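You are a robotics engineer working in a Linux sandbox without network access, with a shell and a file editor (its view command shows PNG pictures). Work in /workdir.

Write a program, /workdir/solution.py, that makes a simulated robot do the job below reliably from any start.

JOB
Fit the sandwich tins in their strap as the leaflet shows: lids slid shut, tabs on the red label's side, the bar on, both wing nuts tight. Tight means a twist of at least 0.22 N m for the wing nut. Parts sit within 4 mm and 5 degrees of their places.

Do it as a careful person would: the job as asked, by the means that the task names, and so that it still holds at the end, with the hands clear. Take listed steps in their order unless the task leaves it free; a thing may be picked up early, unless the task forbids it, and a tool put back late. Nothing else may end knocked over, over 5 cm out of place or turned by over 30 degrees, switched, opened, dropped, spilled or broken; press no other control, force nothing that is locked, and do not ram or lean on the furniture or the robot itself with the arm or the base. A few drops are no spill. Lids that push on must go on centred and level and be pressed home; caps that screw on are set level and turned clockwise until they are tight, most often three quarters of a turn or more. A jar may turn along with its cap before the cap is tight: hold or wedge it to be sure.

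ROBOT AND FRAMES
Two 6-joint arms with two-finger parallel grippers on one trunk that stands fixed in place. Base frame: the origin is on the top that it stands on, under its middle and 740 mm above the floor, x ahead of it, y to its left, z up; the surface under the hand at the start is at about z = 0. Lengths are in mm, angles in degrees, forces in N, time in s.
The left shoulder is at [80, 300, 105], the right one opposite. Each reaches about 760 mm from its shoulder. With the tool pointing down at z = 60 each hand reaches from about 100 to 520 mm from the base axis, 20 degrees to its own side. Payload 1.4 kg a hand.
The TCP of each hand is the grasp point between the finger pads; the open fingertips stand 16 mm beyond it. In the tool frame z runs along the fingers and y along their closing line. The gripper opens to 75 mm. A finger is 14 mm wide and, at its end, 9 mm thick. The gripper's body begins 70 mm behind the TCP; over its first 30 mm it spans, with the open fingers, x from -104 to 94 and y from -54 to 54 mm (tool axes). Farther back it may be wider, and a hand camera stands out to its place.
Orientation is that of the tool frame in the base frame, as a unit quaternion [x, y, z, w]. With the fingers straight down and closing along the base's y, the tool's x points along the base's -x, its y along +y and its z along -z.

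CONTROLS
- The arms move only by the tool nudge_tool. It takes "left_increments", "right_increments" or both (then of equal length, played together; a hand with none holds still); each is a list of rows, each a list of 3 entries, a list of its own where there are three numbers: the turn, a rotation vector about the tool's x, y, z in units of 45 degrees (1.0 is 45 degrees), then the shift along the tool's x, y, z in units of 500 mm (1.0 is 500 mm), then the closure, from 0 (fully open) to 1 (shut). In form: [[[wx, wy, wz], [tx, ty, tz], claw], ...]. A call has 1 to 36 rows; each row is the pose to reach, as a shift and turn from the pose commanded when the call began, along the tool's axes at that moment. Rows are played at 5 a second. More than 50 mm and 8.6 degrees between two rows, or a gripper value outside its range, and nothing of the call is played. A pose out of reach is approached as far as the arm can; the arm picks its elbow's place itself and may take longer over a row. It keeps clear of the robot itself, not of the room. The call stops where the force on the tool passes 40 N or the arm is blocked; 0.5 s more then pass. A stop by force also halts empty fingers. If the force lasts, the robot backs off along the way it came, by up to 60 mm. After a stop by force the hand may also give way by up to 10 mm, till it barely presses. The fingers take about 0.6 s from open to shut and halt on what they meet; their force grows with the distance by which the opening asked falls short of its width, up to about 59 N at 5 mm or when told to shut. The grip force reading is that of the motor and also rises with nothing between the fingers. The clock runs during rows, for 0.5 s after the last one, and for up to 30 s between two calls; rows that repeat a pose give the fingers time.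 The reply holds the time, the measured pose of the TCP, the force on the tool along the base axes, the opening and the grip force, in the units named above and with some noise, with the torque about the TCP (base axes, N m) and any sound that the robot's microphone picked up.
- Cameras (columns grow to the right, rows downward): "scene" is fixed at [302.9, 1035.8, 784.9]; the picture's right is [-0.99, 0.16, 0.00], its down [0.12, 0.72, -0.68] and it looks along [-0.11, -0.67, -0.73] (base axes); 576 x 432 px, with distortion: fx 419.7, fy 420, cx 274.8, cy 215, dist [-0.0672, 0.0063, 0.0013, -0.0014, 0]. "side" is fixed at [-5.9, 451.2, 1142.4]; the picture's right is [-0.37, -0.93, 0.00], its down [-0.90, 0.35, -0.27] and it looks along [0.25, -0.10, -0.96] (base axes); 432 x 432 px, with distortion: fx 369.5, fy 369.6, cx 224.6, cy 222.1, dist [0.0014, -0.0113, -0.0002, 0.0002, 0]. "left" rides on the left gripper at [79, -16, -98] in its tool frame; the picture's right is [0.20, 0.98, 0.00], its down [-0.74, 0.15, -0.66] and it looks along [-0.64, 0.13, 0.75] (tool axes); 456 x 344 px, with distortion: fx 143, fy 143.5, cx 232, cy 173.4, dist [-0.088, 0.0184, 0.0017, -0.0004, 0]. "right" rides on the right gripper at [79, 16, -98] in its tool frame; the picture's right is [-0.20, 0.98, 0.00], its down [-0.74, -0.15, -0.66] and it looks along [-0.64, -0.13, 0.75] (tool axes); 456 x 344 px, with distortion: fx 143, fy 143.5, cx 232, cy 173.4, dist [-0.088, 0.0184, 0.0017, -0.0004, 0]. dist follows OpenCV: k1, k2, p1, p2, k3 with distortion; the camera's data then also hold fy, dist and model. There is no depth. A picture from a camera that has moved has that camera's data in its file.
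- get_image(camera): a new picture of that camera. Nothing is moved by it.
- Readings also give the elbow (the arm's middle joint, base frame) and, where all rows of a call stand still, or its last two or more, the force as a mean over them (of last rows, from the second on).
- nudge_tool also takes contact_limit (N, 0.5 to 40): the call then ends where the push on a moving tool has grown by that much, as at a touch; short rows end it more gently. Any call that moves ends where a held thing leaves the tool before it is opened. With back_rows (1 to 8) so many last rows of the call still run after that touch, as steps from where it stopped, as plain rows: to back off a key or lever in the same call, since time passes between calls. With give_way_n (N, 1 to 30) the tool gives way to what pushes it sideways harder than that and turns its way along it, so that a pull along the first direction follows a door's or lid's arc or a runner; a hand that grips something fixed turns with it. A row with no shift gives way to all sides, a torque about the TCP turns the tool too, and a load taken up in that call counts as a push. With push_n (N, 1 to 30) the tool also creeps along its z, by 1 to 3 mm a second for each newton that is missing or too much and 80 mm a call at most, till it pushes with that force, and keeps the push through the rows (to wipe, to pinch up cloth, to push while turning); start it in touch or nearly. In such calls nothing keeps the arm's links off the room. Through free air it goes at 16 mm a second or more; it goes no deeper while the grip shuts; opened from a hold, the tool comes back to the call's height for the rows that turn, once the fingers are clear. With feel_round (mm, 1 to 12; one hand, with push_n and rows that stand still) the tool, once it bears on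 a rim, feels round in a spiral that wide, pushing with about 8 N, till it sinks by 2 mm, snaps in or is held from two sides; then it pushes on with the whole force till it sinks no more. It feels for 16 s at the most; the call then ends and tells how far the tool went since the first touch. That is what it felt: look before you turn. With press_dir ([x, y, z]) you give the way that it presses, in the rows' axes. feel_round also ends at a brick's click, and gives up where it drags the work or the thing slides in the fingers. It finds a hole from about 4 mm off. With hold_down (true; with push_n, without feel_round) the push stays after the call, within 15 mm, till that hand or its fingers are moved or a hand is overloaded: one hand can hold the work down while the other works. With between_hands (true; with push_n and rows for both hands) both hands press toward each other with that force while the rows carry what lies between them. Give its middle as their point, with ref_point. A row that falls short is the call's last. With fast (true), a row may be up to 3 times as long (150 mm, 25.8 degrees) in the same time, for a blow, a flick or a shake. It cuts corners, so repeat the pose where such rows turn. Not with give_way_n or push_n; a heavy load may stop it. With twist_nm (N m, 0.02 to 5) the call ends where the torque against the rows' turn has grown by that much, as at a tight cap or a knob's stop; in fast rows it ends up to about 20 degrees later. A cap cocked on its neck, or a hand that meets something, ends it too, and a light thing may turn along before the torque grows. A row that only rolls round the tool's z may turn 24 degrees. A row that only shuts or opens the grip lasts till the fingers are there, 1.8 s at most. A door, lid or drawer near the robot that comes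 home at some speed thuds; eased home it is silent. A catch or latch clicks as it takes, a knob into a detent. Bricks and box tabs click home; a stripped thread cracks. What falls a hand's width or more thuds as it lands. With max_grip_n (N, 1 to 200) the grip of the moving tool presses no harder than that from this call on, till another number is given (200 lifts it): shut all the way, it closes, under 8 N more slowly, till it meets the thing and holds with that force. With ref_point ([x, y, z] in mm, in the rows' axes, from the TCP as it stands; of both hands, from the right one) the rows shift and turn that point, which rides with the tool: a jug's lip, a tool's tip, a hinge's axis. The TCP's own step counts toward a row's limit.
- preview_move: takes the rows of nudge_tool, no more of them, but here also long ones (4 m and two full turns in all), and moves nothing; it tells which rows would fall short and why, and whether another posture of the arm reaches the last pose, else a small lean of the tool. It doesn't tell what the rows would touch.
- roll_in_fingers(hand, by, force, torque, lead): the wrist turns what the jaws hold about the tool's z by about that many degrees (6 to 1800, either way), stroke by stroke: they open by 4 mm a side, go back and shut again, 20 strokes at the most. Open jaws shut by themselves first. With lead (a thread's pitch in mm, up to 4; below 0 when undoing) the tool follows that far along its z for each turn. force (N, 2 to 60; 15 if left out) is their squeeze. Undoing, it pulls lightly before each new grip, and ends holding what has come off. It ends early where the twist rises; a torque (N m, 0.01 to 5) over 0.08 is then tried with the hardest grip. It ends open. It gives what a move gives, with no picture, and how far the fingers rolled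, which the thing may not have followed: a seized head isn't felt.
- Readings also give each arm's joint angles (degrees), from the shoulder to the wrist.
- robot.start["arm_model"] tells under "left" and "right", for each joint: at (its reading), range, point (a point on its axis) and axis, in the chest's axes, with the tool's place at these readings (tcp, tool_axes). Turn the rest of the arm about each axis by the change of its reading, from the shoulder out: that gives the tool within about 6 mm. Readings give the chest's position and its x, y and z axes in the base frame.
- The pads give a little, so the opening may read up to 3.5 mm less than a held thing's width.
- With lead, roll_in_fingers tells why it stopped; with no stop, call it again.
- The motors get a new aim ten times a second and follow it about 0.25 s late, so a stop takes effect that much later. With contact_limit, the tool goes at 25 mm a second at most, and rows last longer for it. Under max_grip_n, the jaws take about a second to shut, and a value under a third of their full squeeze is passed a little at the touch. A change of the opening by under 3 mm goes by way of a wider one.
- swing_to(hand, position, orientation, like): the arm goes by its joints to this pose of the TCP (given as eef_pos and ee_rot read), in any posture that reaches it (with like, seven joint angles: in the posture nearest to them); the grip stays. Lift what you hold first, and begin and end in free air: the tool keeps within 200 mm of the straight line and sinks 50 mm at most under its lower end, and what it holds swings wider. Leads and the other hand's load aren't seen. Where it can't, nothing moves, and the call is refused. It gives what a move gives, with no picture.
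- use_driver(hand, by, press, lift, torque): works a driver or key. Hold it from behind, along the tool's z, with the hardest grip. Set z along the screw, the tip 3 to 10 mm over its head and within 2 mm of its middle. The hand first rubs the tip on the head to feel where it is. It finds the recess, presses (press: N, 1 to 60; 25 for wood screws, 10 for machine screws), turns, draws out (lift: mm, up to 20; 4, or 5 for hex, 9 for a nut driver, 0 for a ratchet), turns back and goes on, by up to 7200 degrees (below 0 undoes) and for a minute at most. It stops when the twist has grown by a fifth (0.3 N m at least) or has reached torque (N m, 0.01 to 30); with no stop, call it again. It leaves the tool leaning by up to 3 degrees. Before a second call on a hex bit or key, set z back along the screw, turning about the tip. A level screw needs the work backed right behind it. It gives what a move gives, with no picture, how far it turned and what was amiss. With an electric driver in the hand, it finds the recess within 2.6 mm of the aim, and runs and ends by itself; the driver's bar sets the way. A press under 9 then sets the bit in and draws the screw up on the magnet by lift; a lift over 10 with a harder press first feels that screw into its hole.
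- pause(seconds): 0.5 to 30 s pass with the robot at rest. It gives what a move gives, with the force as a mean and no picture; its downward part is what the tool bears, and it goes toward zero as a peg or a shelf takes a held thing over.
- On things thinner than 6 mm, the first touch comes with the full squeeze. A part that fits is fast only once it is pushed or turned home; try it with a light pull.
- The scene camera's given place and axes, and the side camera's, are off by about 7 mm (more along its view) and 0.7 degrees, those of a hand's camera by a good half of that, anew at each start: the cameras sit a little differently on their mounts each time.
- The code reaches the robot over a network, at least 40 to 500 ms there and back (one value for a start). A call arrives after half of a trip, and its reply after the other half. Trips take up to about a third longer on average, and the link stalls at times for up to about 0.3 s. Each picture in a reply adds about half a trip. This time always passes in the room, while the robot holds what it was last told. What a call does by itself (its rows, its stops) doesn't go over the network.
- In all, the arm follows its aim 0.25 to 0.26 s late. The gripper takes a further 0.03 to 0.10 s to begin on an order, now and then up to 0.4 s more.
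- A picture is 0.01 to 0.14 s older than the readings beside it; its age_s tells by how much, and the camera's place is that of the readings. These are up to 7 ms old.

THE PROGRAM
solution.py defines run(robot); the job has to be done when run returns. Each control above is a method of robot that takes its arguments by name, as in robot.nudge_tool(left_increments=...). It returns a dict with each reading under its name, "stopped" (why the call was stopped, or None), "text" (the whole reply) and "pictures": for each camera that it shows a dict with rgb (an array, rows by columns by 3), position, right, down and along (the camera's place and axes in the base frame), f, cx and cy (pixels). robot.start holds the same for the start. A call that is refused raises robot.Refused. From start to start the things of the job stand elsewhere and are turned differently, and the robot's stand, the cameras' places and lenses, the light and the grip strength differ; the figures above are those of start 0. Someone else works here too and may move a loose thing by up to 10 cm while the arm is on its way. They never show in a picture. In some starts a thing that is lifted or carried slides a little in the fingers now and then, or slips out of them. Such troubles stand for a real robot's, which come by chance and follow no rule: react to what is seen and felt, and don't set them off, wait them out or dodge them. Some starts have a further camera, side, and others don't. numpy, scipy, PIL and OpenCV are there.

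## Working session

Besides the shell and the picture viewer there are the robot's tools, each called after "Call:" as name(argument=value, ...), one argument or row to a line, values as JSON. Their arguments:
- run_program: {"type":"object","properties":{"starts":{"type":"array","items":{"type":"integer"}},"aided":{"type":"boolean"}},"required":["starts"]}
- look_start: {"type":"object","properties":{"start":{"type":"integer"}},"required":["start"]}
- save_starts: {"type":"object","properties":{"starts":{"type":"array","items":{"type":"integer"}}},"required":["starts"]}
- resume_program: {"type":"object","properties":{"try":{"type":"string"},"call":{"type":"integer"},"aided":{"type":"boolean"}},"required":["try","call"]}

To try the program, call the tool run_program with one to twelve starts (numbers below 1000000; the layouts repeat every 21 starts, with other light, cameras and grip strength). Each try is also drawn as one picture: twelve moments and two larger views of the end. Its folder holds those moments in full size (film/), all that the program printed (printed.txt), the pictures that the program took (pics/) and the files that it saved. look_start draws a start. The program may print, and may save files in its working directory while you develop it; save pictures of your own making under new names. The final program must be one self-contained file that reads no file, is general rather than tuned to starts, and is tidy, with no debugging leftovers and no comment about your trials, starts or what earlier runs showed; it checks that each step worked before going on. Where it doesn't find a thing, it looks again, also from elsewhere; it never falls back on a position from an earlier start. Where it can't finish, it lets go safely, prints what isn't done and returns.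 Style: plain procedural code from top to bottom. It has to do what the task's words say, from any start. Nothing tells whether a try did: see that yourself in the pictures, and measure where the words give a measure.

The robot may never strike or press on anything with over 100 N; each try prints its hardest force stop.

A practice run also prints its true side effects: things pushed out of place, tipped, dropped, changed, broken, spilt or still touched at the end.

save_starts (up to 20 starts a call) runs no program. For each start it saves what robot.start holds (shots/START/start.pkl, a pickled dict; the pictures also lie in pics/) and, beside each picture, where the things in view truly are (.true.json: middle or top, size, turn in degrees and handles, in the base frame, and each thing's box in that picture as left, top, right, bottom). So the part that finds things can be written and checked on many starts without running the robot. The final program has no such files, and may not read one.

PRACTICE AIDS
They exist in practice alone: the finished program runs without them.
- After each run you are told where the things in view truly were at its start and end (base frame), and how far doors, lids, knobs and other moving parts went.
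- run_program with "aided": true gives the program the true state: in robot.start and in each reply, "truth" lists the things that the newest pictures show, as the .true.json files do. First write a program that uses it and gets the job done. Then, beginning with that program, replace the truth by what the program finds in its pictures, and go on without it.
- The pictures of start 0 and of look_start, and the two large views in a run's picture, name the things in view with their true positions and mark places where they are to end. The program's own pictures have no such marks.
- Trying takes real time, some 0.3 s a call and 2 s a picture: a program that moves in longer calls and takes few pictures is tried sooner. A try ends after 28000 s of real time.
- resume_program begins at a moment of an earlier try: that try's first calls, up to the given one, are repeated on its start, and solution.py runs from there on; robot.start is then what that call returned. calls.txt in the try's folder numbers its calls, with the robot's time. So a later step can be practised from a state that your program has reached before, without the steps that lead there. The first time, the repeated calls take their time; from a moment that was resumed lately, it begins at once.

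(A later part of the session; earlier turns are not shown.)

```bash
cd /workdir; cat src/c_find.py src/d_room.py src/e_move.py
```

```text
# ---------------------------------------------------------------- finding things by their colours

CELL = 3.0
WORK_AREA = (-120, 930, -380, 950)
ROBOT_FEET = ((10, 110, 190, 410), (0, 120, -430, -170), (-60, 60, -60, 60))


def patch(colour, heights, area, hole=(0, 0, 0, 0)):
    """A rectangle (x0, x1, y0, y1) of a thing, less a hole, that shows a colour at all of these heights."""
    return colour, heights, area, hole


# For each kind: the headings to try, and its patches. A minus before a colour means anything else.
PATTERNS = dict(
    strap=(range(0, 360, 4), [patch("-wood", (14,), (-53, 53, -192, 192)), patch("red", (13,), (-58, -48, -45, 45)),
                              patch("wood", (10,), (-75, 75, -215, 215), (-58, 58, -197, 197))]),
    leaflet=(range(0, 360, 4), [patch("light", (0,), (4, 60, -200, 200)),
                                patch("wood", (0,), (-16, -3, -210, 210)),
                                patch("wood", (0,), (4, 25, -275, 275), (0, 30, -240, 240))]),
    tin=(range(0, 180, 6), [patch("brass", (4, 24, 46), (-49, 49, -24, 24)),
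                            patch("-brass", (4, 24, 46), (-62, 62, -38, 38), (-53, 53, -29, 29))]),
    lid=(range(0, 360, 8), [patch("-wood", (7,), (-50, 50, -30, 30)), patch("red", (16,), (-47, -20, -4, 4)),
                            patch("wood", (5,), (-63, 63, -43, 43), (-54, 54, -34, 34))]),
    bar=(range(0, 180, 2), [patch("blue", (20,), (-10, 10, -192, 192)),
                            patch("-blue", (20,), (-25, 25, -210, 210), (-14, 14, -195, 195))]),
    nut=(range(0, 180, 15), [patch("plain", (7,), (-5, 5, -11, 11)),
                             patch("wood", (7,), (-30, 30, -33, 33), (-19, 19, -23, 23))]))
LEAST_SCORE = .12


def ramp(values, low, high):
    return np.clip((values - low) / (high - low), 0, 1)


def colour_maps(picture):
    """How much each pixel looks like each colour. The gripper serves as the neutral grey."""
    if "maps" not in picture:
        hand = np.zeros(picture["rgb"].shape[:2], np.uint8)
        for shape in (picture["fingers"], SHAPES["gripper"]):
            points = carry(inverse(S["camera"]["pose"]), shape["points"])
            for solid in shape["solids"]:
                own = (shape["points"] @ solid["planes"][:, :3].T + solid["planes"][:, 3]).max(1) < .01
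                pixels = np.clip(project(picture, points[own & (points[:, 2] > 10)]), -999, 999)
                cv2.fillConvexPoly(hand, cv2.convexHull(np.int32(pixels)), 1)
        red, green, blue = cv2.split(np.log(cv2.GaussianBlur(np.float32(picture["rgb"]), (0, 0), .6) + 8))
        u, v, bright = (channel - np.median(channel[hand > 0]) for channel in (red - green, blue - green, green))
        maps = dict(brass=ramp(-v, .4, .6) * ramp(-v - u, 0, .2), red=ramp(u, .3, .55) * ramp(u + v, 0, .2),
                    blue=ramp(v - u, .3, .6), free=np.float32(cv2.dilate(hand, np.ones((9, 9))) == 0))
        glare = ramp(np.float32(picture["rgb"][..., 0]), 240, 252)
        warm = ramp(u - v + .06 * glare, .11, .2)
        coloured = np.minimum(maps["brass"] + maps["red"] + maps["blue"], 1)
        maps.update(wood=warm * (1 - coloured), plain=(1 - warm) * (1 - coloured))
        picture["maps"] = dict(maps, light=maps["plain"] * ramp(bright, .5, .8))
    return picture["maps"]


def cells(area):
    """The x and y of each cell of a rectangle."""
    return np.meshgrid(np.arange(area[0], area[1], CELL), np.arange(area[2], area[3], CELL), indexing="ij")


def colour_layer(pictures, colour, height, area):
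    """A colour as seen from above at one height, mostly from the nearest and steepest pictures."""
    x, y = cells(area)
    total, weight = np.full(x.shape, .3e-6), np.full(x.shape, 1e-6)
    for picture in pictures:
        camera = tool_at(picture["joints"]) @ S["camera"]["pose"]
        points = carry(inverse(camera), np.dstack([x, y, np.full(x.shape, height)]))
        pixels, maps = np.float32(project(picture, points)), colour_maps(picture)
        free, shown = (cv2.remap(np.float32(maps[name]), pixels, None, cv2.INTER_LINEAR) for name in ("free", colour))
        share = free * (points[..., 2] > 10) * (camera[2, 3] / np.linalg.norm(points, axis=2)) ** 5
        total, weight = total + share * shown, weight + share
    return np.float32(total / weight)


def within(x, y, area, margin=0.0):
    return (x > area[0] - margin) & (x < area[1] + margin) & (y > area[2] - margin) & (y < area[3] + margin)


def covered(kind, pose, x, y, margin):
    """Which cells lie within the margin of the area that a thing of this kind covers at this pose."""
    local = carry(inverse(pose), np.dstack([x, y, np.zeros(x.shape)]))
    area = (0, 900, -230, 230) if kind == "leaflet" else PATTERNS[kind][1][0][2]
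    return within(local[..., 0], local[..., 1], area, margin)


def likely_places(kind, pictures, area):
    """Scores and poses at which the colours look like a thing of this kind, away from known things, best first."""
    headings, patches = PATTERNS[kind]
    layers = []
    for colour, heights, _, _ in patches:
        layer = np.min([colour_layer(pictures, colour.lstrip("-"), z, area) for z in heights], axis=0)
        layers.append(1 - layer if colour.startswith("-") else layer)
    size = CELL * np.ceil(max(np.hypot(np.abs(p[2][:2]).max(), p[2][3]) for p in patches) / CELL)
    square = cells((-size, size + 1, -size, size + 1))
    x, y = cells(area)
    best, best_heading = np.zeros(x.shape), np.zeros(x.shape)
    for angle in headings:
        local = np.tensordot(turn(Z, -angle)[:2, :2], square, 1)
        score = 1
        for layer, (_, _, outer, hole) in zip(layers, patches):
            mask = np.float32(within(*local, outer) & ~within(*local, hole))
            score = score * cv2.filter2D(layer, -1, mask / mask.sum(), borderType=cv2.BORDER_CONSTANT)
        best_heading[score > best] = angle
        best = np.maximum(best, score)
    for other in known():
        if not is_held(other):
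            best[covered(other["kind"], place_of(other), x, y, 8)] = 0
    for robot_part in ROBOT_FEET:
        best[within(x, y, robot_part)] = 0
    places = []
    while best.max() > LEAST_SCORE and len(places) < 8:
        cell = np.unravel_index(best.argmax(), best.shape)
        pose = shift(x[cell], y[cell], REST_TOP * (kind == "bar")) @ turn(Z, best_heading[cell])
        places.append((best[cell], pose))
        best[covered(kind, pose, x, y, 20)] = 0
    return places


def clearest(pictures, thing):
    """The pictures in the order of how much they show of a thing."""
    def shown(picture):
        S["joints"] = picture["joints"]
        return expected_edges(picture, family(thing))["weight"].sum()
    return sorted(pictures, key=shown, reverse=True)


def best_fit(thing, picture, parent, guesses, spread, drift):
    """Fit a thing to a picture from each of these poses and keep the best. Tells whether it fits."""
    before, results = remember(), []
    for pose in guesses:
        recall(before)
        put(thing, parent, pose, spread, drift)
        match(picture, family(thing) or [thing])
        results.append((share_found(thing), remember()))
    recall(max(results, key=lambda result: result[0])[1])
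    return fits(thing)


def fit_on_table(thing, picture, pose):
    if thing["kind"] == "nut":
        guesses = [pose @ turn(Z, angle) for angle in range(0, 180, 20)]
        return best_fit(thing, picture, None, guesses, (5, 5, 0, 0, 0, 12), CREEP)
    return best_fit(thing, picture, None, [pose], 7 * ON_TABLE, CREEP)


def find(things, pictures, area=WORK_AREA):
    """Put things of one kind at the places that look most like them and where their edges show."""
    kind, missing = things[0]["kind"], list(things)
    for thing in things:
        thing["pose"] = None
    for _, pose in likely_places(kind, pictures, area):
        thing = missing[0]
        put(thing, None, pose, 7 * ON_TABLE)
        if kind in SHAPES and not any(fit_on_table(thing, p, pose) for p in clearest(pictures, thing)[:2]):
            thing["pose"] = None
        elif len(missing) == 1:
            return
        else:
            missing = missing[1:]


def around(pose, distance):
    x, y = pose[:2, 3]
    return x - distance, x + distance, y - distance, y + distance


def find_strap(pictures):
    """Find the strap in one picture and follow it through the others, which teaches the errors of the arm."""
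    strap = S["strap"]
    strap["pose"] = None
    memory = remember()
    places = [(*place, picture) for picture in pictures
              for place in likely_places("strap", [picture], around(tool_at(picture["joints"]), 380))[:1]]
    for _, pose, first in sorted(places, key=lambda place: -place[0]):
        if best_fit(strap, first, None, [pose], 30 * ON_TABLE, CREEP):
            shares = []
            for picture in sorted(pictures, key=lambda p: np.linalg.norm(p["joints"] - first["joints"])):
                match(picture, family(strap))
                shares += [share_found(strap)] if strap["fit"] else []
            if len(shares) > 2 and np.median(shares) > .65:
                return
        recall(memory)


# ---------------------------------------------------------------- room to move

# What the hand must not touch, as boxes (x0, x1, y0, y1, z0, z1) in the axes of each thing.
BOXES = dict(
    strap=[(-54, 53, -192, 192, 0, 23)] + [(-r, r, y - r, y + r, 0, top)
                                           for y in STUDS for r, top in ((7, POST_TOP), (3, STUD_TOP))],
    tin=[(-50, 50, y, y + 6, 0, TIN_HEIGHT) for y in (-28, 22)] + [(x, x + 3, -24, 24, 0, TIN_HEIGHT) for x in (-50, 47)],
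    lid=[(-52, 50, -30.5, 30.5, 0, 7.5), (-47, -20, -2, 2, 0, 25)],
    bar=[(-11, 11, -192, 192, 0, BAR_THICKNESS)],
    nut=[(-7.5, 7.5, -7.5, 7.5, 0, 8.4), (-2, 2, -17.5, 17.5, 0, 21)])
LEAFLET_LEAN, LEAFLET_BOX = 22, (-10, 200, -225, 225, -100, 305)
REST_BOXES = [(-25, 25, y - 10, y + 10, -REST_TOP, 0) for y in (-110, 110)]  # the blocks under the bar
ROBOT_BOXES = [(turn(Z, angle), (-55, 55, -23, 23, 0, 130)) for angle in (0, 45, 90, 135)]  # the trunk's foot
ROBOT_BOXES += [(np.eye(4), limits) for limits in (
    (-200, 35, -35, 35, 130, 600),  # the trunk
    (0, 130, -370, -240, 0, 500), (100, 400, -460, -260, 130, 500),  # the parked right arm
    (24, 96, 200, 400, 0, 5), (24, 96, -400, -200, 0, 5))]  # the arms' foot plates
TURRET_BOX, UPPER_ARM_BOX = (-45, 50, -45, 45, 0, 140), (-25, 25, -25, 25, 0, UPPER_ARM)

FINGER_PIECES = finger_pieces(1)[:4]
FINGER_POINTS = np.vstack([make_shape(FINGER_PIECES, 6)["points"]] + [corners for corners, _ in FINGER_PIECES])
HAND_BALLS = np.array([(x, y, -74, 16) for x in range(-92, 1, 15) for y in (-42, -21, 0, 21, 42)]  # the body
                      + [(-44, 0, z, 44) for z in (-110, -140, -170)]  # its motor
                      + [(79, -16, -102, 26), (55, -12, -120, 22), (25, -6, -130, 22)])  # the camera


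def obstacles(without=None):
    """Poses and limits of the boxes of all that stands about."""
    boxes = ROBOT_BOXES + list(product(S["rests"], REST_BOXES))
    boxes += [(place_of(t) @ turn(Y, LEAFLET_LEAN), LEAFLET_BOX) for t in known("leaflet")]
    return boxes + [(place_of(t), limits) for t in known(*BOXES) for limits in BOXES[t["kind"]]
                    if t is not without and not is_held(t)]


def distances(points, boxes):
    """How far each point lies from the nearest box."""
    poses, limits = (np.array(part, float) for part in zip(*boxes))
    local = (points - poses[:, None, :3, 3]) @ poses[:, :3, :3]
    beyond = np.maximum(limits[:, None, 0::2] - local, local - limits[:, None, 1::2])
    return (np.linalg.norm(np.maximum(beyond, 0), axis=2) + np.minimum(beyond.max(2), 0)).min(0)


def body_points(kind):
    return SHAPES[kind]["points"][::5]


def clearance(tool, opening, boxes, load=None):
    """The smallest gap between the boxes and the hand, the wrist or the points of a load in the tool's axes.
    Only the fingers and the load may come down to the table."""
    joints = solve_joints(tool)
    shoulder, elbow, wrist, _ = links(joints)
    points = FINGER_POINTS + np.sign(FINGER_POINTS * (0, 1, 0)) * opening / 2
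    points = carry(tool, points if load is None else np.vstack([points, load]))
    balls = np.vstack([np.c_[points, np.zeros(len(points))], np.c_[carry(tool, HAND_BALLS[:, :3]), HAND_BALLS[:, 3]]])
    own = [(FOOT @ turn(Z, -joints[0]), TURRET_BOX), (shoulder, UPPER_ARM_BOX)]
    arm = np.vstack([carry(wrist, [(0, 0, 0), (0, 0, 74)]), carry(elbow, [(0, 0, z) for z in (0, 80, 160)])])
    return min((distances(balls[:, :3], boxes + own) - balls[:, 3]).min(), distances(arm, boxes).min() - 50,
               (balls[len(points):, 2] - balls[len(points):, 3]).min())


def awkwardness(tools, opening, boxes):
    """A cost for coming near the joints' limits or the boxes in any of these poses; infinite if too near."""
    room = min(joint_room(tool) for tool in tools)
    if room < 0:
        return np.inf
    gap = min(clearance(tool, opening, boxes) for tool in tools)
    return np.inf if gap < 0 else 2 * max(0, 8 - room) + 3 * max(0, 5 - gap) ** 2


# ---------------------------------------------------------------- ways to hold things

FULL_OPENING = 75.0
TILTS = (0, -10, 10, -20, 20, 30, 40, 50, 58)
TIP_GAP = 1.5  # between the fingertips and what a flat thing lies on


def tips_at(x, y, z, yaw, tilt):
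    """The tool's pose when the lowest corner of its fingertips is z above this point."""
    corner = 6.6 * abs(np.sin(np.radians(tilt)))
    return shift(x, y, z + corner) @ pointing(yaw, tilt) @ shift(z=-16)


def grip(pose, width, cost, final=True):
    """A hold: the tool's pose on the thing before and after the fingers shut, and the width between them.
    A final one serves to fit the thing; the others only to move it to a better place."""
    return dict(pose=pose, held=pose, width=width, opening=min(max(width + 13, 24), FULL_OPENING), cost=cost, final=final)


def both_ways(grips):
    """These grips from either end of a thing that looks the same from both."""
    return grips + [dict(hold, pose=turn(Z, 180) @ hold["pose"]) for hold in grips]


def tin_grips():
    grips = [grip(shift(x, 0, 44) @ pointing(0, tilt), 56, abs(tilt) - x) for x in (0, -15, -30) for tilt in TILTS]
    for side, tilt, skew in product((-1, 1), TILTS, (0, -10, 10, -20, 20)):
        for x, y, yaw, width in ((-22, side * 25, 0, 5), (-48.5, side * 4, side * 90, 2)):
            pinch = grip(tips_at(x, y, 38, yaw, tilt), width, 70 + abs(tilt) + abs(skew), False)
            grips.append(dict(pinch, pose=tips_at(x, y, 38, yaw + skew, tilt)))
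    return both_ways(grips)


def lid_grips():
    grips = []
    for tilt in TILTS:
        grips += [grip(tips_at(x, 0, TIP_GAP, 0, tilt), 61, abs(tilt) + abs(x - 15)) for x in (15, 0, -15, 30)]
        grips += [grip(tips_at(x, 0, TIP_GAP, 180, tilt), 61, abs(tilt) + 20 + x, False) for x in (0, 30)]
        grips += [grip(tips_at(-33.5, 0, 11, yaw, tilt), width, abs(tilt) + 30, False)
                  for yaw, width in ((0, 3.8), (180, 3.8), (90, 27.4), (-90, 27.4))]
    return grips


def bar_grips():
    return [grip(tips_at(0, 0, -3, yaw, tilt), 21.6, abs(tilt)) for yaw in (90, -90) for tilt in TILTS[:5]]


def across_wings(tilt):
    return grip(tips_at(0, 0, 6, 0, tilt), 35, abs(tilt))


def across_hub(tilt, yaw=90):
    return grip(tips_at(0, 0, 2, yaw, tilt), 14.8, abs(tilt) + abs(yaw - 90) + 20, False)


def nut_grips():
    return both_ways([across_wings(tilt) for tilt in TILTS[:7]]
                     + [across_hub(tilt, yaw) for tilt in TILTS[:7] for yaw in (90, 75, 105)])


GRIPS = dict(tin=tin_grips(), lid=lid_grips(), bar=bar_grips(), nut=nut_grips())


# ---------------------------------------------------------------- moving

ROW_LENGTH, ROW_TURN = 35.0, 7.0
FRICTION = np.array([.08, .14, .1, .22, .19, .27])  # degrees by which each joint trails its aim
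TOUCH = 6.0  # N


class Trouble(Exception):
    """The job cannot go on."""


def send(start, poses, hand="left", **options):
    """Play the rows that lead from the start through these poses. Gives why they stopped, or None."""
    for first in range(0, len(poses), 36):
        origin = poses[first - 1] if first else start
        rows, rotation = [], np.zeros(3)
        for pose in poses[first:first + 36]:
            step = step_between(origin, pose)
            angle = np.linalg.norm(step[3:])
            rotation = step[3:] * (1 - 360 / angle if angle > 90 and step[3:] @ rotation < 0 else 1)
            rows.append([list(rotation / 45), list(step[:3] / 500), S["grip"] if hand == "left" else 0.0])
        note_reply(S["robot"].nudge_tool(**{hand + "_increments": rows}, **options))
        if S["reply"]["stopped"]:
            break
    return S["reply"]["stopped"]


def follow(poses, **options):
    """Lead the tool truly through these poses, allowing for the joints' friction. Gives why it stopped, or None."""
    aims, goal = [], S["joints"]
    for pose in [between for a, b in zip([here()] + poses, poses) for between in straight(a, b)]:
        before, goal = goal, joints_for(pose)
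        S["way"] = np.clip(S["way"] + (goal - before) / .12, -1, 1)
        aims.append(goal + FRICTION * S["way"])
    stopped = send(links(S["aim"])[3], [links(aim)[3] for aim in aims], **options)
    miss = S["joints"] - goal
    S["aim"] = aims[-1] + miss - (0 if stopped else np.clip(miss / 2, -FRICTION, FRICTION))
    return stopped


def here():
    return place_of(S["hand"])


def straight(start, end, length=ROW_LENGTH):
    """Poses along a straight line, without the first."""
    step = step_between(start, end)
    distance, angle = gap_between(start, end)
    count = int(max(distance / length, angle / ROW_TURN) - 1e-6) + 1
    return [start @ twist(step * k / count) for k in range(1, count + 1)]


def swing(start, end, length=ROW_LENGTH):
    """Poses that the tool passes when all joints turn evenly, without the first."""
    first, last = joints_for(start), joints_for(end)
    count = int(np.abs(last - first).max() / ROW_TURN) + 1
    while True:
        poses = [tool_at(joints) for joints in np.linspace(first, last, count + 1)]
        steps = np.max([gap_between(a, b) for a, b in zip(poses, poses[1:])], axis=0)
        excess = (steps / (length, ROW_TURN)).max()
        if excess <= 1:
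            return poses[1:]
        count = int(count * excess) + 1


def move(goal, **options):
    return follow(straight(here(), goal, 12), **options)


def ease(goal, force=TOUCH):
    """Move slowly in a straight line. Tells whether the tool got there without a touch."""
    return not follow(straight(here(), goal, 4), contact_limit=force)


def set_opening(width, **options):
    S["grip"] = float(np.clip(1 - width / FULL_OPENING, 0, 1))
    send(np.eye(4), [np.eye(4)] * 4, **options)


def above(pose, height):
    """A pose higher up: straight above where the arm reaches it, else lifted at the shoulder."""
    joints = joints_for(pose)
    reach = np.linalg.norm(pose[:2, 3] - FOOT[:2, 3])
    for share in np.linspace(0, 1, 6):
        lifted = tool_at(joints - (0, np.degrees(share * height / reach), 0, 0, 0, 0))
        lifted = shift(z=(1 - share) * height) @ lifted
        if joint_room(lifted) >= min(joint_room(pose), 4) - .5:
            break
    return lifted


def overlook(azimuth, reach=230, roll=0):
    """A pose well above everything on the table."""
    return FOOT @ turn(Z, azimuth) @ shift(reach, 0, 172) @ pointing(0, 5) @ turn(Z, roll)


def drawn_in(pose):
    """A high pose near the shoulder, with the arm turned and the wrist rolled as at this pose."""
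    joints = joints_for(pose)
    return tool_at(np.r_[joints[0], joints_for(overlook(0, 260))[1:5], joints[5]])


def travel(goal):
    """Go to a pose in free air by the lowest route that keeps well clear of everything."""
    start, boxes = here(), obstacles()
    load = next((carry(t["pose"], body_points(t["kind"])) for t in known() if is_held(t)), None)
    ends = [(pose[:3, 3], .7 * clearance(pose, S["width"], boxes, load)) for pose in (start, goal)]
    routes = [[start, goal]] + [[start, above(start, h), above(goal, h), goal] for h in (25, 55, 90)]
    for h in (30, 70):
        routes.append([start, above(start, h), drawn_in(start), drawn_in(goal), above(goal, h), goal])
    best = -np.inf
    for route in routes:
        spare = min(clearance(pose, S["width"], boxes, load)
                    - min(25, *(gap + .2 * np.linalg.norm(pose[:3, 3] - end) for end, gap in ends))
                    for a, b in zip(route, route[1:]) for pose in swing(a, b, 14))
        if spare > best:
            best, chosen = spare, route
        if best >= 0:
            break
    if best < 0: say('ROUTE', best, [g for _, g in ends])
    legs = [swing(a, b) for a, b in zip(chosen, chosen[1:])]
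    if follow([pose for leg in legs for pose in leg + leg[-1:]]):
        move(above(here(), 40))


def park_right_arm():
    start = read_pose(S["reply"], "right")
    send(start, straight(start, shift(60, -300, 190) @ turn(Z, -15) @ shift(230) @ pointing(0, 10)), hand="right")
```

```bash
cd /workdir; cat src/f_handle.py
```

```text
# ---------------------------------------------------------------- looking

SURVEY = ([overlook(azimuth) for azimuth in (-55, -20, 15, 50, 85)]
          + [overlook(azimuth, 270, 90) for azimuth in (90, 55, 20, -10, -40)])
SECOND_SURVEY = ([overlook(azimuth, 290, -90) for azimuth in (-70, -35, 0, 35, 70)]
                 + [overlook(azimuth, 280) for azimuth in (65, 30, 0, -35, -70)])


def calibrate_camera():
    """The fingers show how the camera sits on the hand."""
    for width in (30, FULL_OPENING):
        set_opening(width)
        fit_shapes(take_picture(), [S["hand"]])


def pictures_from(poses):
    travel(poses[0])
    pictures = [take_picture()]
    for pose in poses[1:]:
        follow(swing(here(), pose))
        pictures.append(take_picture())
    return pictures


def missing(kind=None):
    return [t for t in S["things"] if t["pose"] is None and kind in (None, t["kind"])]


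def search_table():
    """Look over the whole table, from a second set of places if need be, for all that is missing."""
    pictures = []
    for poses in (SURVEY, SECOND_SURVEY):
        pictures += pictures_from(poses)
        if missing("strap"):
            find_strap(pictures)
        for kind in list(COUNTS)[1:]:
            if missing(kind) and not missing("strap"):
                find(missing(kind), pictures)
        if not missing():
            break
    else:
        raise Trouble("could not find: " + ", ".join(t["kind"] for t in missing()))
    for picture in pictures:
        match(picture)
    x, y = cells(WORK_AREA)
    S["table"] = np.any([colour_layer(pictures, "wood", 0, WORK_AREA) > .5]
                        + [covered(t["kind"], place_of(t), x, y, 45) for t in known(*SHAPES)], axis=0)


def find_nearby(thing, pictures):
    """Find a loose thing at or near its last place. Tells whether it shows; if not, that place is kept."""
    memory, was = remember(), place_of(thing)
    if not fit_on_table(thing, pictures[-1], was):
        recall(memory)
        find([thing], pictures, around(was, 360 if thing["kind"] in ("strap", "bar") else 220))
        say('REFIND', thing['kind'], None if thing['pose'] is None else step_between(was, thing['pose']))
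    if thing["pose"] is None:
        recall(memory)
        return False
    return True


def look():
    """Take a picture and bring all poses up to date with it, also those of things that were moved."""
    picture = take_picture()
    match(picture)
    for thing in known("strap", "tin", "lid", "bar"):
        if thing["parent"] is None and is_astray(thing):
            find_nearby(thing, [picture])
    return picture


def locate(thing):
    """Make sure where a loose thing is: from here, else from above it, else from all over the table."""
    picture = look()
    if (fits(thing) and thing["kind"] != "nut") or find_nearby(thing, [picture]):
        return
    azimuth = -solve_joints(place_of(thing) @ pointing(0))[0]
    if not find_nearby(thing, pictures_from([overlook(azimuth + aside) for aside in (-20, 20, 0)])):
        thing["pose"] = None
        search_table()


# ---------------------------------------------------------------- picking and putting down

HOVER = dict(tin=42, lid=35, bar=30, nut=35)  # how far above its grip the hand stops to look
SQUEEZE = dict(tin=30, lid=40, bar=55, nut=50)  # N
# The ways in which a held thing can be off, in the tool's axes.
IN_HAND = dict.fromkeys(("tin", "lid", "bar"), np.array([2, .4, 2, .5, 3, .5]))
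IN_HAND["nut"] = np.array([1.2, .4, .6, 1, 2, 4])


def from_shoulder(thing):
    return np.linalg.norm(place_of(thing)[:2, 3] - FOOT[:2, 3])


def ranked_grips(thing, pose, boxes, stations=None, count=1):
    """The best few grips, with their costs, for taking a thing from this pose. Given stations, a function
    from the tool's pose on the thing to its later poses, only final grips that also serve there."""
    boxes_with_it = boxes + [(pose, limits) for limits in BOXES[thing["kind"]]]
    ranked = []
    for hold in sorted(GRIPS[thing["kind"]], key=lambda hold: hold["cost"]):
        if len(ranked) >= count and hold["cost"] >= ranked[count - 1][0]:
            break
        if hold["final"] or not stations:
            cost = hold["cost"] + awkwardness([pose @ hold["pose"]], hold["opening"], boxes_with_it)
            if stations and cost < np.inf:
                cost += awkwardness(stations(hold["held"]), hold["width"] + 6, boxes)
            if cost < np.inf:
                ranked = sorted(ranked + [(cost, hold)], key=lambda entry: entry[0])
    return ranked[:count]


def free_spots(thing, boxes):
    """Poses within easy reach at which a thing can lie on the table, well clear of all else."""
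    x, y = cells(WORK_AREA)
    points = body_points(thing["kind"])
    for reach, azimuth, yaw in product((200, 260, 320, 380, 440), range(-80, 91, 10), (0, -45, 45, 90)):
        spot = FOOT @ turn(Z, azimuth) @ shift(reach) @ turn(Z, yaw)
        if (distances(carry(spot, points), boxes).min() > 22
                and S["table"][covered(thing["kind"], spot, x, y, 30)].mean() > .97):
            yield spot


def plan_pick(thing, stations):
    """The grip to take a thing with and, if it cannot be fitted with that, a spot to set it down first."""
    pose, boxes = place_of(thing), obstacles(without=thing)
    plans = [(cost, hold, None) for cost, hold in ranked_grips(thing, pose, boxes, stations)]
    if thing["kind"] != "bar" and not (plans and plans[0][0] < 45):
        grips = ranked_grips(thing, pose, boxes, count=4)
        for spot, (cost, hold) in product(free_spots(thing, boxes), grips):
            cost += 25 + np.linalg.norm(spot[:2, 3] - pose[:2, 3]) / 40
            cost += awkwardness([spot @ hold["held"]], hold["opening"] + 4, boxes)
            if cost < min([plan[0] for plan in plans], default=np.inf):
                plans += [(cost + later, hold, spot) for later, _ in ranked_grips(thing, spot, boxes, stations)]
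    if not plans:
        raise Trouble("no way to take hold of a " + thing["kind"])
    say('plan', thing['kind'], round(from_shoulder(thing)), [(round(c), h['width'], round(h['cost']), s is not None) for c, h, s in [min(plans, key=lambda plan: plan[0])]])
    return min(plans, key=lambda plan: plan[0])[1:]


def close_on(thing, hold):
    """Shut the fingers. Tells whether they stopped at the width of the grip; the thing then goes with the hand."""
    off = step_between(place_of(thing) @ hold["pose"], here())
    set_opening(0, max_grip_n=SQUEEZE[thing["kind"]])
    if abs(S["width"] - hold["width"] + 1) > min(3.5, .7 * hold["width"]):
        say('BAD WIDTH', thing['kind'], S['width'], hold['width'])
        set_opening(hold["opening"])
        return False
    S["hold"], spread = hold, IN_HAND[thing["kind"]]
    put(thing, S["hand"], inverse(hold["held"] @ twist(off * (1, 0, 1, 0, 1, 0))), spread, spread / 2)
    return True


def see_held(thing, picture):
    """Tells whether a picture that has been matched shows the thing in the hand, be it after a slip."""
    if S["width"] < S["hold"]["width"] * .4:
        say('LOST', thing['kind'], S['width'])
        return False
    spread = IN_HAND[thing["kind"]]
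    slips = [shift(x, 0, z) @ turn(Y, angle) for x, z, angle in product((0, -8, 8), (0, 6), (0, -15, 15, -30, 30))]
    if not fits(thing): say('SLIP?', thing['kind'], thing['fit'])
    return fits(thing) or best_fit(thing, picture, S["hand"], [slip @ thing["pose"] for slip in slips], 2 * spread, spread / 2)


def let_go(thing, parent=None, height=0.0):
    """Open the fingers. The thing is then taken to lie flat at this height on its new parent."""
    pose = inverse(place_of(parent)) @ place_of(thing)
    set_opening(S["hold"]["opening"] - 3)
    spread = 2 * ON_TABLE + (0 if parent is None else np.array([0, 0, .5, .5, .5, 0]))
    put(thing, parent, shift(*pose[:2, 3], height) @ turn(Z, heading(pose)), spread, CREEP)


def tool_for(thing, pose):
    """The pose of the tool that gives the held thing this pose."""
    return pose @ inverse(thing["pose"])


def set_down(thing, spot):
    """Lay the held thing on the table at a spot, draw back and see where it is."""
    if S["width"] > S["hold"]["width"] * .4:
        travel(above(tool_for(thing, spot), 30))
        if see_held(thing, look()):
            move(above(tool_for(thing, spot), 12))
        ease(shift(z=-4) @ tool_for(thing, spot), 4)
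    let_go(thing, None, spot[2, 3])
    move(above(here(), HOVER[thing["kind"]]))
    locate(thing)


def put_aside(thing):
    """Set the held thing down at the nearest free spot; the bar goes back on its rest."""
    boxes, pose = obstacles(), place_of(thing)
    spots = S["rests"][-1:] if thing["kind"] == "bar" else free_spots(thing, boxes)
    set_down(thing, min(spots, key=lambda spot: awkwardness([tool_for(thing, spot)], S["hold"]["opening"], boxes)
                        + gap_between(spot, pose)[0] / 40))


def pick(thing, hold):
    """Take a loose thing and lift it. Tells whether it is in the hand; if not, it has been located anew."""
    kind, planned = thing["kind"], place_of(thing)
    set_opening(hold["opening"])
    travel(above(planned @ hold["pose"], HOVER[kind]))
    locate(thing)
    if kind != "lid" and gap_between(planned, place_of(thing))[1] > 90:
        put(thing, None, thing["pose"] @ turn(Z, 180), ON_TABLE, CREEP)
    distance, angle = gap_between(planned, place_of(thing))
    if distance > 10 or angle > 10 or gap_between(here(), planned @ hold["pose"])[0] > HOVER[kind] + 20:
        say('replan', kind, distance, angle)
        return False
    move(above(place_of(thing) @ hold["pose"], HOVER[kind] - 8))
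    planned = place_of(thing)
    for height in (HOVER[kind] - 18, 6, 0):
        touched = not ease(above(place_of(thing) @ hold["pose"], height))
        look()
        if touched or is_astray(thing) or gap_between(planned, place_of(thing))[0] > 10:
            break
    off = step_between(place_of(thing) @ hold["pose"], here())
    say('grip', kind, off, thing['fit'], S['reply']['left_wrist_force'])
    planned = place_of(thing)
    if np.linalg.norm(off[:3]) < 3.5 and not is_astray(thing) and close_on(thing, hold):
        before = thing["pose"]
        move(above(here(), 25))
        if see_held(thing, look()):
            say('held', S['width'], step_between(inverse(before), inverse(thing['pose'])), thing['fit'])
            return True
        set_down(thing, planned)
    else:
        move(above(here(), HOVER[kind]))
        locate(thing)
    return False


def fetch(thing, stations):
    """Get a thing into the hand with a grip that serves at the stations."""
    for _ in range(8):
        hold, spot = plan_pick(thing, stations)
        if pick(thing, hold):
            if spot is None:
                return
            set_down(thing, spot)
    raise Trouble("could not pick up a " + thing["kind"])


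def bring(thing, stations):
    """Carry a thing to just above the first of the stations. Tells whether it arrived, held fit for all of them."""
    if not is_held(thing):
        fetch(thing, stations)
    for _ in range(3):
        goal = above(stations(inverse(thing["pose"]))[0], 12)
        travel(goal)
        if not see_held(thing, look()):
            break
        if not fits(S["strap"]):
            locate(S["strap"])
        poses = stations(inverse(thing["pose"]))
        if awkwardness(poses, S["width"], obstacles()) == np.inf:
            say('UNFIT HOLD', thing['kind'], min(map(joint_room, poses)))
            break
        if gap_between(here(), above(poses[0], 12))[0] < 15:
            move(poses[0])
            return True
    put_aside(thing)
    return False


def home_in(thing, goal, tolerance):
    """Look and correct until the held thing has the pose that the function gives. Tells whether it is still held."""
    for _ in range(4):
        if not see_held(thing, look()):
            return False
        distance, angle = gap_between(place_of(thing), goal())
        if max(distance, angle) < tolerance:
            break
        ease(tool_for(thing, goal()))
    return True
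```

```bash
cd /workdir; cat src/g_steps.py src/h_run.py; cat dev/wrap.py dev/y4.py dev/build.py dev/t9.py
```

```text
# ---------------------------------------------------------------- the steps of the leaflet

LID_TRAVEL = 93.0  # from where only the lid's front edge lies on the tin
PITCH = 1.0
NUT_SEAT, THREAD_START = POST_TOP + BAR_THICKNESS, STUD_TOP - 9.5
TIGHT = .3  # N m, with a margin over what the job asks


def on(parent, x=0.0, y=0.0, z=0.0):
    return place_of(parent) @ shift(x, y, z)


def off_by(thing, pose):
    """By how much a thing is off a pose: three shifts and three turns, in the axes of that pose."""
    return step_between(pose, place_of(thing))


def sits_at(thing, pose, limits):
    return not is_astray(thing) and (np.abs(off_by(thing, pose)) < limits).all()


def leave(thing, parent, height):
    """Let go of a thing on its parent, draw back and look at it."""
    let_go(thing, parent, height)
    doubt(S["strap"], ON_TABLE)
    move(above(here(), HOVER[thing["kind"]]))
    look()
    say('left', thing['kind'], step_between(np.eye(4), thing['pose']), thing['fit'])


def take_as_loose(thing):
    """A thing did not stay where it was fitted: find out where it is."""
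    put(thing, None, place_of(thing) @ shift(z=-place_of(thing)[2, 3]), 7 * ON_TABLE, CREEP)
    locate(thing)


def seat_tin(tin, pocket):
    def seat(height=0.0):
        return on(S["strap"], 0, pocket, TIN_SEAT + height)

    if not bring(tin, lambda held: [seat(height) @ held for height in (30, 0)]):
        return False
    if home_in(tin, lambda: seat(25), 1) and ease(tool_for(tin, seat(12))):
        ease(tool_for(tin, seat(-2)), 5)
    look()
    say('tin seated', off_by(tin, seat()), tin['fit'])
    if not sits_at(tin, seat(), (4, 4, 3, 4, 4, 4)):
        move(above(here(), 30))
        return False
    leave(tin, S["strap"], TIN_SEAT)
    return sits_at(tin, seat(), (3.5, 3.5, 2, 3, 3, 4))


def slide_lid(lid, tin):
    def track(back, height=0.0):
        return on(tin, -back, 0, LID_SEAT + height)

    def slide(back, force):
        ease(tool_for(lid, track(back, -.4)), force)
        doubt(tin, .5 * ON_TABLE)
        doubt(S["strap"], .5 * ON_TABLE)
        look()
        say('lid', off_by(lid, track(0)), lid['fit'], tin['fit'], S['reply']['left_wrist_force'])
        return sits_at(lid, track(max(back, 0)), (12, 2.5, 2.8, 3, 5, 4))

    if not bring(lid, lambda held: [track(*place) @ held for place in ((LID_TRAVEL, 12), (LID_TRAVEL, 0), (0, 0))]):
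        return False
    if not home_in(lid, lambda: track(LID_TRAVEL, 5), .9):
        return False
    ease(tool_for(lid, track(LID_TRAVEL, -1.2)), 3)
    look()
    if slide(80, 6) and slide(45, 6) and slide(8, 6):
        for force in (4, 6, 9):
            if slide(-8, force) and off_by(lid, track(0))[X] > -.8:
                leave(lid, tin, LID_SEAT)
                return sits_at(lid, track(1), (3.5, 3, 2, 3, 3, 4))
    ease(tool_for(lid, track(LID_TRAVEL + 3, off_by(lid, track(0))[Z])), 15)
    move(above(here(), 15))
    return False


def gauge_bar(bar):
    """Look at the ends of the bar, which the hand camera cannot see once the bar is held."""
    set_opening(FULL_OPENING)
    for end in STUDS:
        if abs(off_by(bar, place_of(S["strap"]))[3 + Z]) > 90:
            put(bar, None, bar["pose"] @ turn(Z, 180), 2 * ON_TABLE, CREEP)
        views = [on(bar, -45, end, 95) @ pointing(0, tilt) for tilt in (10, 20, 30, 40, 50)]
        views = [view for view in views if awkwardness([view], FULL_OPENING, obstacles()) < 5]
        if views:
            travel(views[0])
            locate(bar)
            say('gauge', off_by(bar, place_of(S["strap"])), bar['fit'])
    S["rests"].append(place_of(bar))


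def lay_bar(bar, strap):
    def level(height, along=0.0):
        return on(strap, 0, along, height)

    if not is_held(bar):
        gauge_bar(bar)
    if not bring(bar, lambda held: [level(height) @ held for height in (STUD_TOP + 10, POST_TOP)]):
        return False
    for along in (0, 2.5, -2.5, 5, -5):
        if not home_in(bar, lambda: level(STUD_TOP + 4, along), .6):
            return False
        say('bar over', off_by(bar, level(STUD_TOP)), bar['fit'])
        ease(tool_for(bar, level(STUD_TOP - 10, along)), 4)
        look()
        say('bar on', off_by(bar, level(STUD_TOP)), bar['fit'], S['reply']['left_wrist_force'])
        if sits_at(bar, level(STUD_TOP - 10, along), (3, 4, 3, 1.5, 4, 1.5)):
            ease(tool_for(bar, level(POST_TOP - 2, along)), 8)
            bar["pose"] = bar["pose"] @ shift(y=-along)
            leave(bar, strap, POST_TOP)
            return sits_at(bar, level(POST_TOP), (3, 4, 2, 1, 3, 1.5))
        move(above(here(), 16))
    put_aside(bar)
    return False


def over_stud(stud, height, roll, held):
    """The tool's pose when it holds a nut at this height on a stud, rolled so far from the arm's plane."""
    x, y = on(S["strap"], y=stud)[:2, 3]
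    azimuth = np.degrees(np.arctan2(y - FOOT[1, 3], x - FOOT[0, 3]))
    return shift(x, y, height) @ turn(Z, azimuth + roll - heading(held @ turn(Z, 90)) - 90) @ held


def roll_at(stud, tool):
    return (heading(tool @ turn(Z, 90)) - heading(over_stud(stud, 0, 0, tool) @ turn(Z, 90)) + 180) % 360 - 180


def leave_on_stud(nut, stud):
    """Open the fingers clear of the wings. The nut stays on its stud."""
    pose = inverse(place_of(S["strap"])) @ place_of(nut)
    set_opening(50)
    height = np.clip(pose[2, 3], NUT_SEAT, THREAD_START)
    put(nut, S["strap"], shift(0, stud, height) @ turn(Z, heading(pose)), (.5, .5, 1, 1, 1, 6), (.1, .1, .3, .1, .1, 1))
    doubt(S["strap"], .5 * ON_TABLE)


def start_nut(nut, stud):
    """Put a nut on its stud and lower it to the thread."""
    def centred(height, aside=(0, 0)):
        return shift(*aside) @ over_stud(stud, height, 0, inverse(nut["pose"])) @ nut["pose"]

    if not bring(nut, lambda held: [over_stud(stud, height, 0, held) for height in (STUD_TOP + 10, THREAD_START)]):
        return False
    for aside in ((0, 0), (0, 0), (2, 0), (-2, 0), (0, 2), (0, -2), (4, 0), (-4, 0)):
        if not home_in(nut, lambda: centred(STUD_TOP + 3, aside), .7):
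            return False
        say('nut over', off_by(nut, centred(STUD_TOP)), nut['fit'], nut['pose'][:3, 3])
        ease(tool_for(nut, centred(THREAD_START - 3, aside)), 4)
        look()
        say('nut on', off_by(nut, centred(STUD_TOP)), nut['fit'], S['reply']['left_wrist_force'], nut['pose'][:3, 3])
        if sits_at(nut, centred(THREAD_START), (3.5, 3.5, 3, 8, 8, 180)):
            leave_on_stud(nut, stud)
            look()
            say('nut left', step_between(np.eye(4), nut['pose']), nut['fit'])
            return not is_astray(nut)
        move(tool_for(nut, centred(STUD_TOP + 6, aside)))
    put_aside(nut)
    return False


def plan_strokes(nut, stud):
    """How far the wrist can roll to either side at a stud, and the grips to use. Quarter turns take two grips."""
    boxes = obstacles(without=nut)
    for limit, tilt in [(90, 0), (90, 10), (45, 10), (45, 20), (45, 30), (45, 40)]:
        held = across_wings(tilt)["held"]
        poses = [over_stud(stud, height, roll, held)
                 for height in (NUT_SEAT, THREAD_START) for roll in np.linspace(-limit - 8, limit + 8, 7)]
        if awkwardness(poses, 50, boxes) < 10:
            say('strokes', limit, tilt)
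            return limit, both_ways([across_wings(tilt)] + [across_hub(tilt)] * (limit < 90))
    raise Trouble("no room to turn a nut")


def arc(stud, held, height, start, end, step):
    """Tool poses about a stud from one roll to another, sinking with the thread when they turn clockwise."""
    rolls = np.linspace(start, end, int(abs(end - start) / step) + 2)[1:]
    return [over_stud(stud, height - PITCH * max(start - roll, 0) / 360, roll, held) for roll in rolls]


def regrip_nut(nut, stud, limit, grips):
    """Wind the open hand back and shut it on the nut. Tells whether it holds the nut."""
    rolls = [roll_at(stud, place_of(nut) @ hold["pose"]) for hold in grips]
    roll, hold = max((entry for entry in zip(rolls, grips) if entry[0] < limit + 8), key=lambda entry: entry[0])
    follow(arc(stud, hold["held"], place_of(nut)[2, 3] + 1, roll_at(stud, here()), roll, 6))
    picture = look()
    if not fits(nut):
        best_fit(nut, picture, S["strap"], [nut["pose"] @ turn(Z, angle) for angle in range(-60, 100, 20)],
                 (.5, .5, 2, 1, 1, 10), nut["drift"])
    roll = roll_at(stud, place_of(nut) @ hold["pose"])
    say('regrip', hold['width'], roll, step_between(np.eye(4), nut['pose']), nut['fit'])
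    if abs(roll) > limit + 15:
        return False
    move(over_stud(stud, place_of(nut)[2, 3], roll, hold["held"]))
    return close_on(nut, hold)


def tighten_nut(nut, stud):
    """Turn a nut stroke by stroke until it resists, then in small steps until the twist reads tight."""
    limit, grips = plan_strokes(nut, stud)
    running = []
    for _ in range(int(12 * 180 / limit)):
        if not regrip_nut(nut, stud, limit, grips):
            continue
        held, height = S["hold"]["held"], place_of(nut)[2, 3] - .8
        resists = follow(arc(stud, held, height, roll_at(stud, here()), -limit, 6), twist_nm=.2)
        say('stroke', bool(resists), roll_at(stud, here()), S['reply']['left_wrist_torque'][Z], S['reply']['left_wrist_force'], S['width'])
        if not resists:
            running.append(S["reply"]["left_wrist_torque"][Z])
        while resists and roll_at(stud, here()) > -limit - 6:
            follow([over_stud(stud, height, roll_at(stud, here()) - 1.2, held)] * 3)
            twist_read = S["reply"]["left_wrist_torque"][Z] - np.median(running or [.1])
            say('  twist', roll_at(stud, here()), twist_read, S['width'])
            if twist_read > TIGHT:
                leave_on_stud(nut, stud)
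                move(above(here(), HOVER["nut"]))
                look()
                say('tight', step_between(np.eye(4), nut['pose']), nut['fit'])
                return place_of(nut)[2, 3] < NUT_SEAT + 3
        leave_on_stud(nut, stud)
    return False


def fit_nut(nut, stud):
    if nut["parent"] is not S["strap"] and not start_nut(nut, stud):
        return False
    return tighten_nut(nut, stud)


# ---------------------------------------------------------------- the job

def complete(step, kind, place):
    """Fit the nearest loose thing of a kind, with a few attempts."""
    thing = min((t for t in known(kind) if not t["done"]), key=from_shoulder)
    for _ in range(4):
        if step(thing, place):
            thing["done"] = True
            return
        say('AGAIN', kind)
        if root(thing) is S["strap"] and is_astray(thing):
            take_as_loose(thing)
    raise Trouble("could not fit a " + kind)


def withdraw():
    """Set down what is still in the hand and move it clear."""
    for thing in known():
        if is_held(thing):
            try:
                put_aside(thing)
            except Trouble:
                pass
    move(above(here(), 30))
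    travel(overlook(10))


def run(robot):
    begin(robot)
    try:
        park_right_arm()
        travel(SURVEY[0])
        calibrate_camera()
        search_table()
        S["rests"] = [place_of(bar) for bar in known("bar")]
        for pocket in POCKETS:
            complete(seat_tin, "tin", pocket)
        for tin in sorted(known("tin"), key=lambda tin: tin["pose"][1, 3]):
            complete(slide_lid, "lid", tin)
        complete(lay_bar, "bar", S["strap"])
        for stud in STUDS:
            complete(fit_nut, "nut", stud)
    except (Trouble, robot.Refused) as trouble:
        left = [t["kind"] for t in S["things"] if not t["done"] and t["kind"] in GRIPS]
        print(f"Stopped: {trouble}. Not fitted: {', '.join(left)}.")
    withdraw()

# ---- development only
import pickle, time, base64, zlib, traceback, sys
CALLS=[]; LOG=open('log.txt','w')
np.set_printoptions(precision=1,suppress=True,linewidth=200)
def slim(r):
    r=dict(r); r['pictures']={c:{k:v for k,v in p.items() if k!='rgb'} for c,p in r.get('pictures',{}).items()}; r.pop('arm_model',None); return r
class Logged:
    def __init__(s,robot): s.r=robot; s.start=robot.start; s.Refused=robot.Refused; CALLS.append(('start',{},slim(robot.start),None,''))
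    def __getattr__(s,name):
        def call(**kw):
            state=snapshot(); where='>'.join(f.name for f in traceback.extract_stack()[:-1] if f.name in globals() and f.name not in('run','send','follow','take_picture'))
            r=getattr(s.r,name)(**kw); CALLS.append((name,kw,slim(r),state,where))
            if name!='get_image':
                notes=[l for l in r['text'].split('\n') if l and not l.startswith(('clock','left_','right_','chest','left joints','right joints','truth'))]
                if notes or r['stopped']: say('  !','>'.join(where.split('>')[-2:]),*[n[:14] if 'as much as was asked' in n else n[:200] for n in notes])
            return r
        return call
def snapshot():
    return zlib.compress(pickle.dumps({k:v for k,v in S.items() if k not in('robot','reply')}),1)
def dump(): CALLS.append(('end',{},{},snapshot(),'')); pickle.dump(CALLS,open('log.pkl','wb')); LOG.close()
def say(*a): print('#%d'%(len(CALLS)-1),*[round(x,2) if isinstance(x,float) else x for x in a],file=LOG,flush=True)
RESUME=None
def begin(robot):
    if RESUME:
        S.update(pickle.loads(zlib.decompress(base64.b64decode(RESUME)))); S['robot']=Logged(robot); S['reply']=robot.start
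    else: set_up(Logged(robot))
job=run
def run(robot):
    try: job(robot)
    finally: dump()
import sys,glob,pickle,base64
src=''.join(open(f).read() for f in sorted(glob.glob('/workdir/src/[a-z]_*.py')))
src+=open('/workdir/dev/wrap.py').read()+open('/workdir/dev/'+sys.argv[1]).read()
if len(sys.argv)>2:
    C=pickle.load(open('/workdir/runs/%s/log.pkl'%sys.argv[2],'rb')); k=int(sys.argv[3])
    src=src.replace('RESUME=None','RESUME=%r'%base64.b64encode(C[k+1][3]).decode()); print(C[k][0],C[k][4],'|',C[k+1][0],C[k+1][4])
compile(src,'solution.py','exec'); open('/workdir/solution.py','w').write(src)
from t6 import *
def say(*a): pass
def stage(s):
    class R: start=dict(left_eef_pos=[397,297,132],left_ee_rot=[0,1,0,0],left_grip_width=75)
    set_up(R); S['rests']=[]; T=truths(s)
    for t in S['things']:
        if t['kind'] not in [k for k,_ in T]: continue
        i=[k for k,_ in T].index(t['kind']); p=T.pop(i)[1]
        if t['kind']=='bar': p=p@shift(z=14); S['rests']=[p]
        put(t,None,p,np.zeros(6))
    x,y=cells(WORK_AREA); l=carry(inverse(place_of(S['strap'])),np.dstack([x,y,0*x])); S['table']=within(l[...,0],l[...,1],(-330,400,-560,560))
rad=from_shoulder
def desc(t,hold,spot):
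    return ' %s%d:%d%s'%(t['kind'][0],rad(t),hold['cost'],'' if spot is None else '>%d'%np.hypot(*(spot[:2,3]-[60,300])))
if __name__=='__main__':
  for s in map(int,sys.argv[1:]):
    stage(s); line='%2d'%s; t0=time.time(); st=S['strap']
    for pocket in POCKETS:
        t=nearest_loose('tin')
        try: line+=desc(t,*plan_pick(t,lambda h:[on(st,0,pocket,2+z)@h['held'] for z in(0,28)]))
        except Trouble: line+=' XXX'
        put(t,st,shift(0,pocket,2),np.zeros(6)); t['done']=True
    for tin in sorted(known('tin'),key=lambda t:t['pose'][1,3]):
        t=nearest_loose('lid')
        try: line+=desc(t,*plan_pick(t,lambda h:[on(tin,-b,0,LID_SEAT+z)@h['held'] for b,z in((93,15),(93,0),(0,0))]))
        except Trouble: line+=' XXX'
        put(t,tin,shift(z=LID_SEAT),np.zeros(6)); t['done']=True
    print(line,'%.1f'%(time.time()-t0),flush=True)
```

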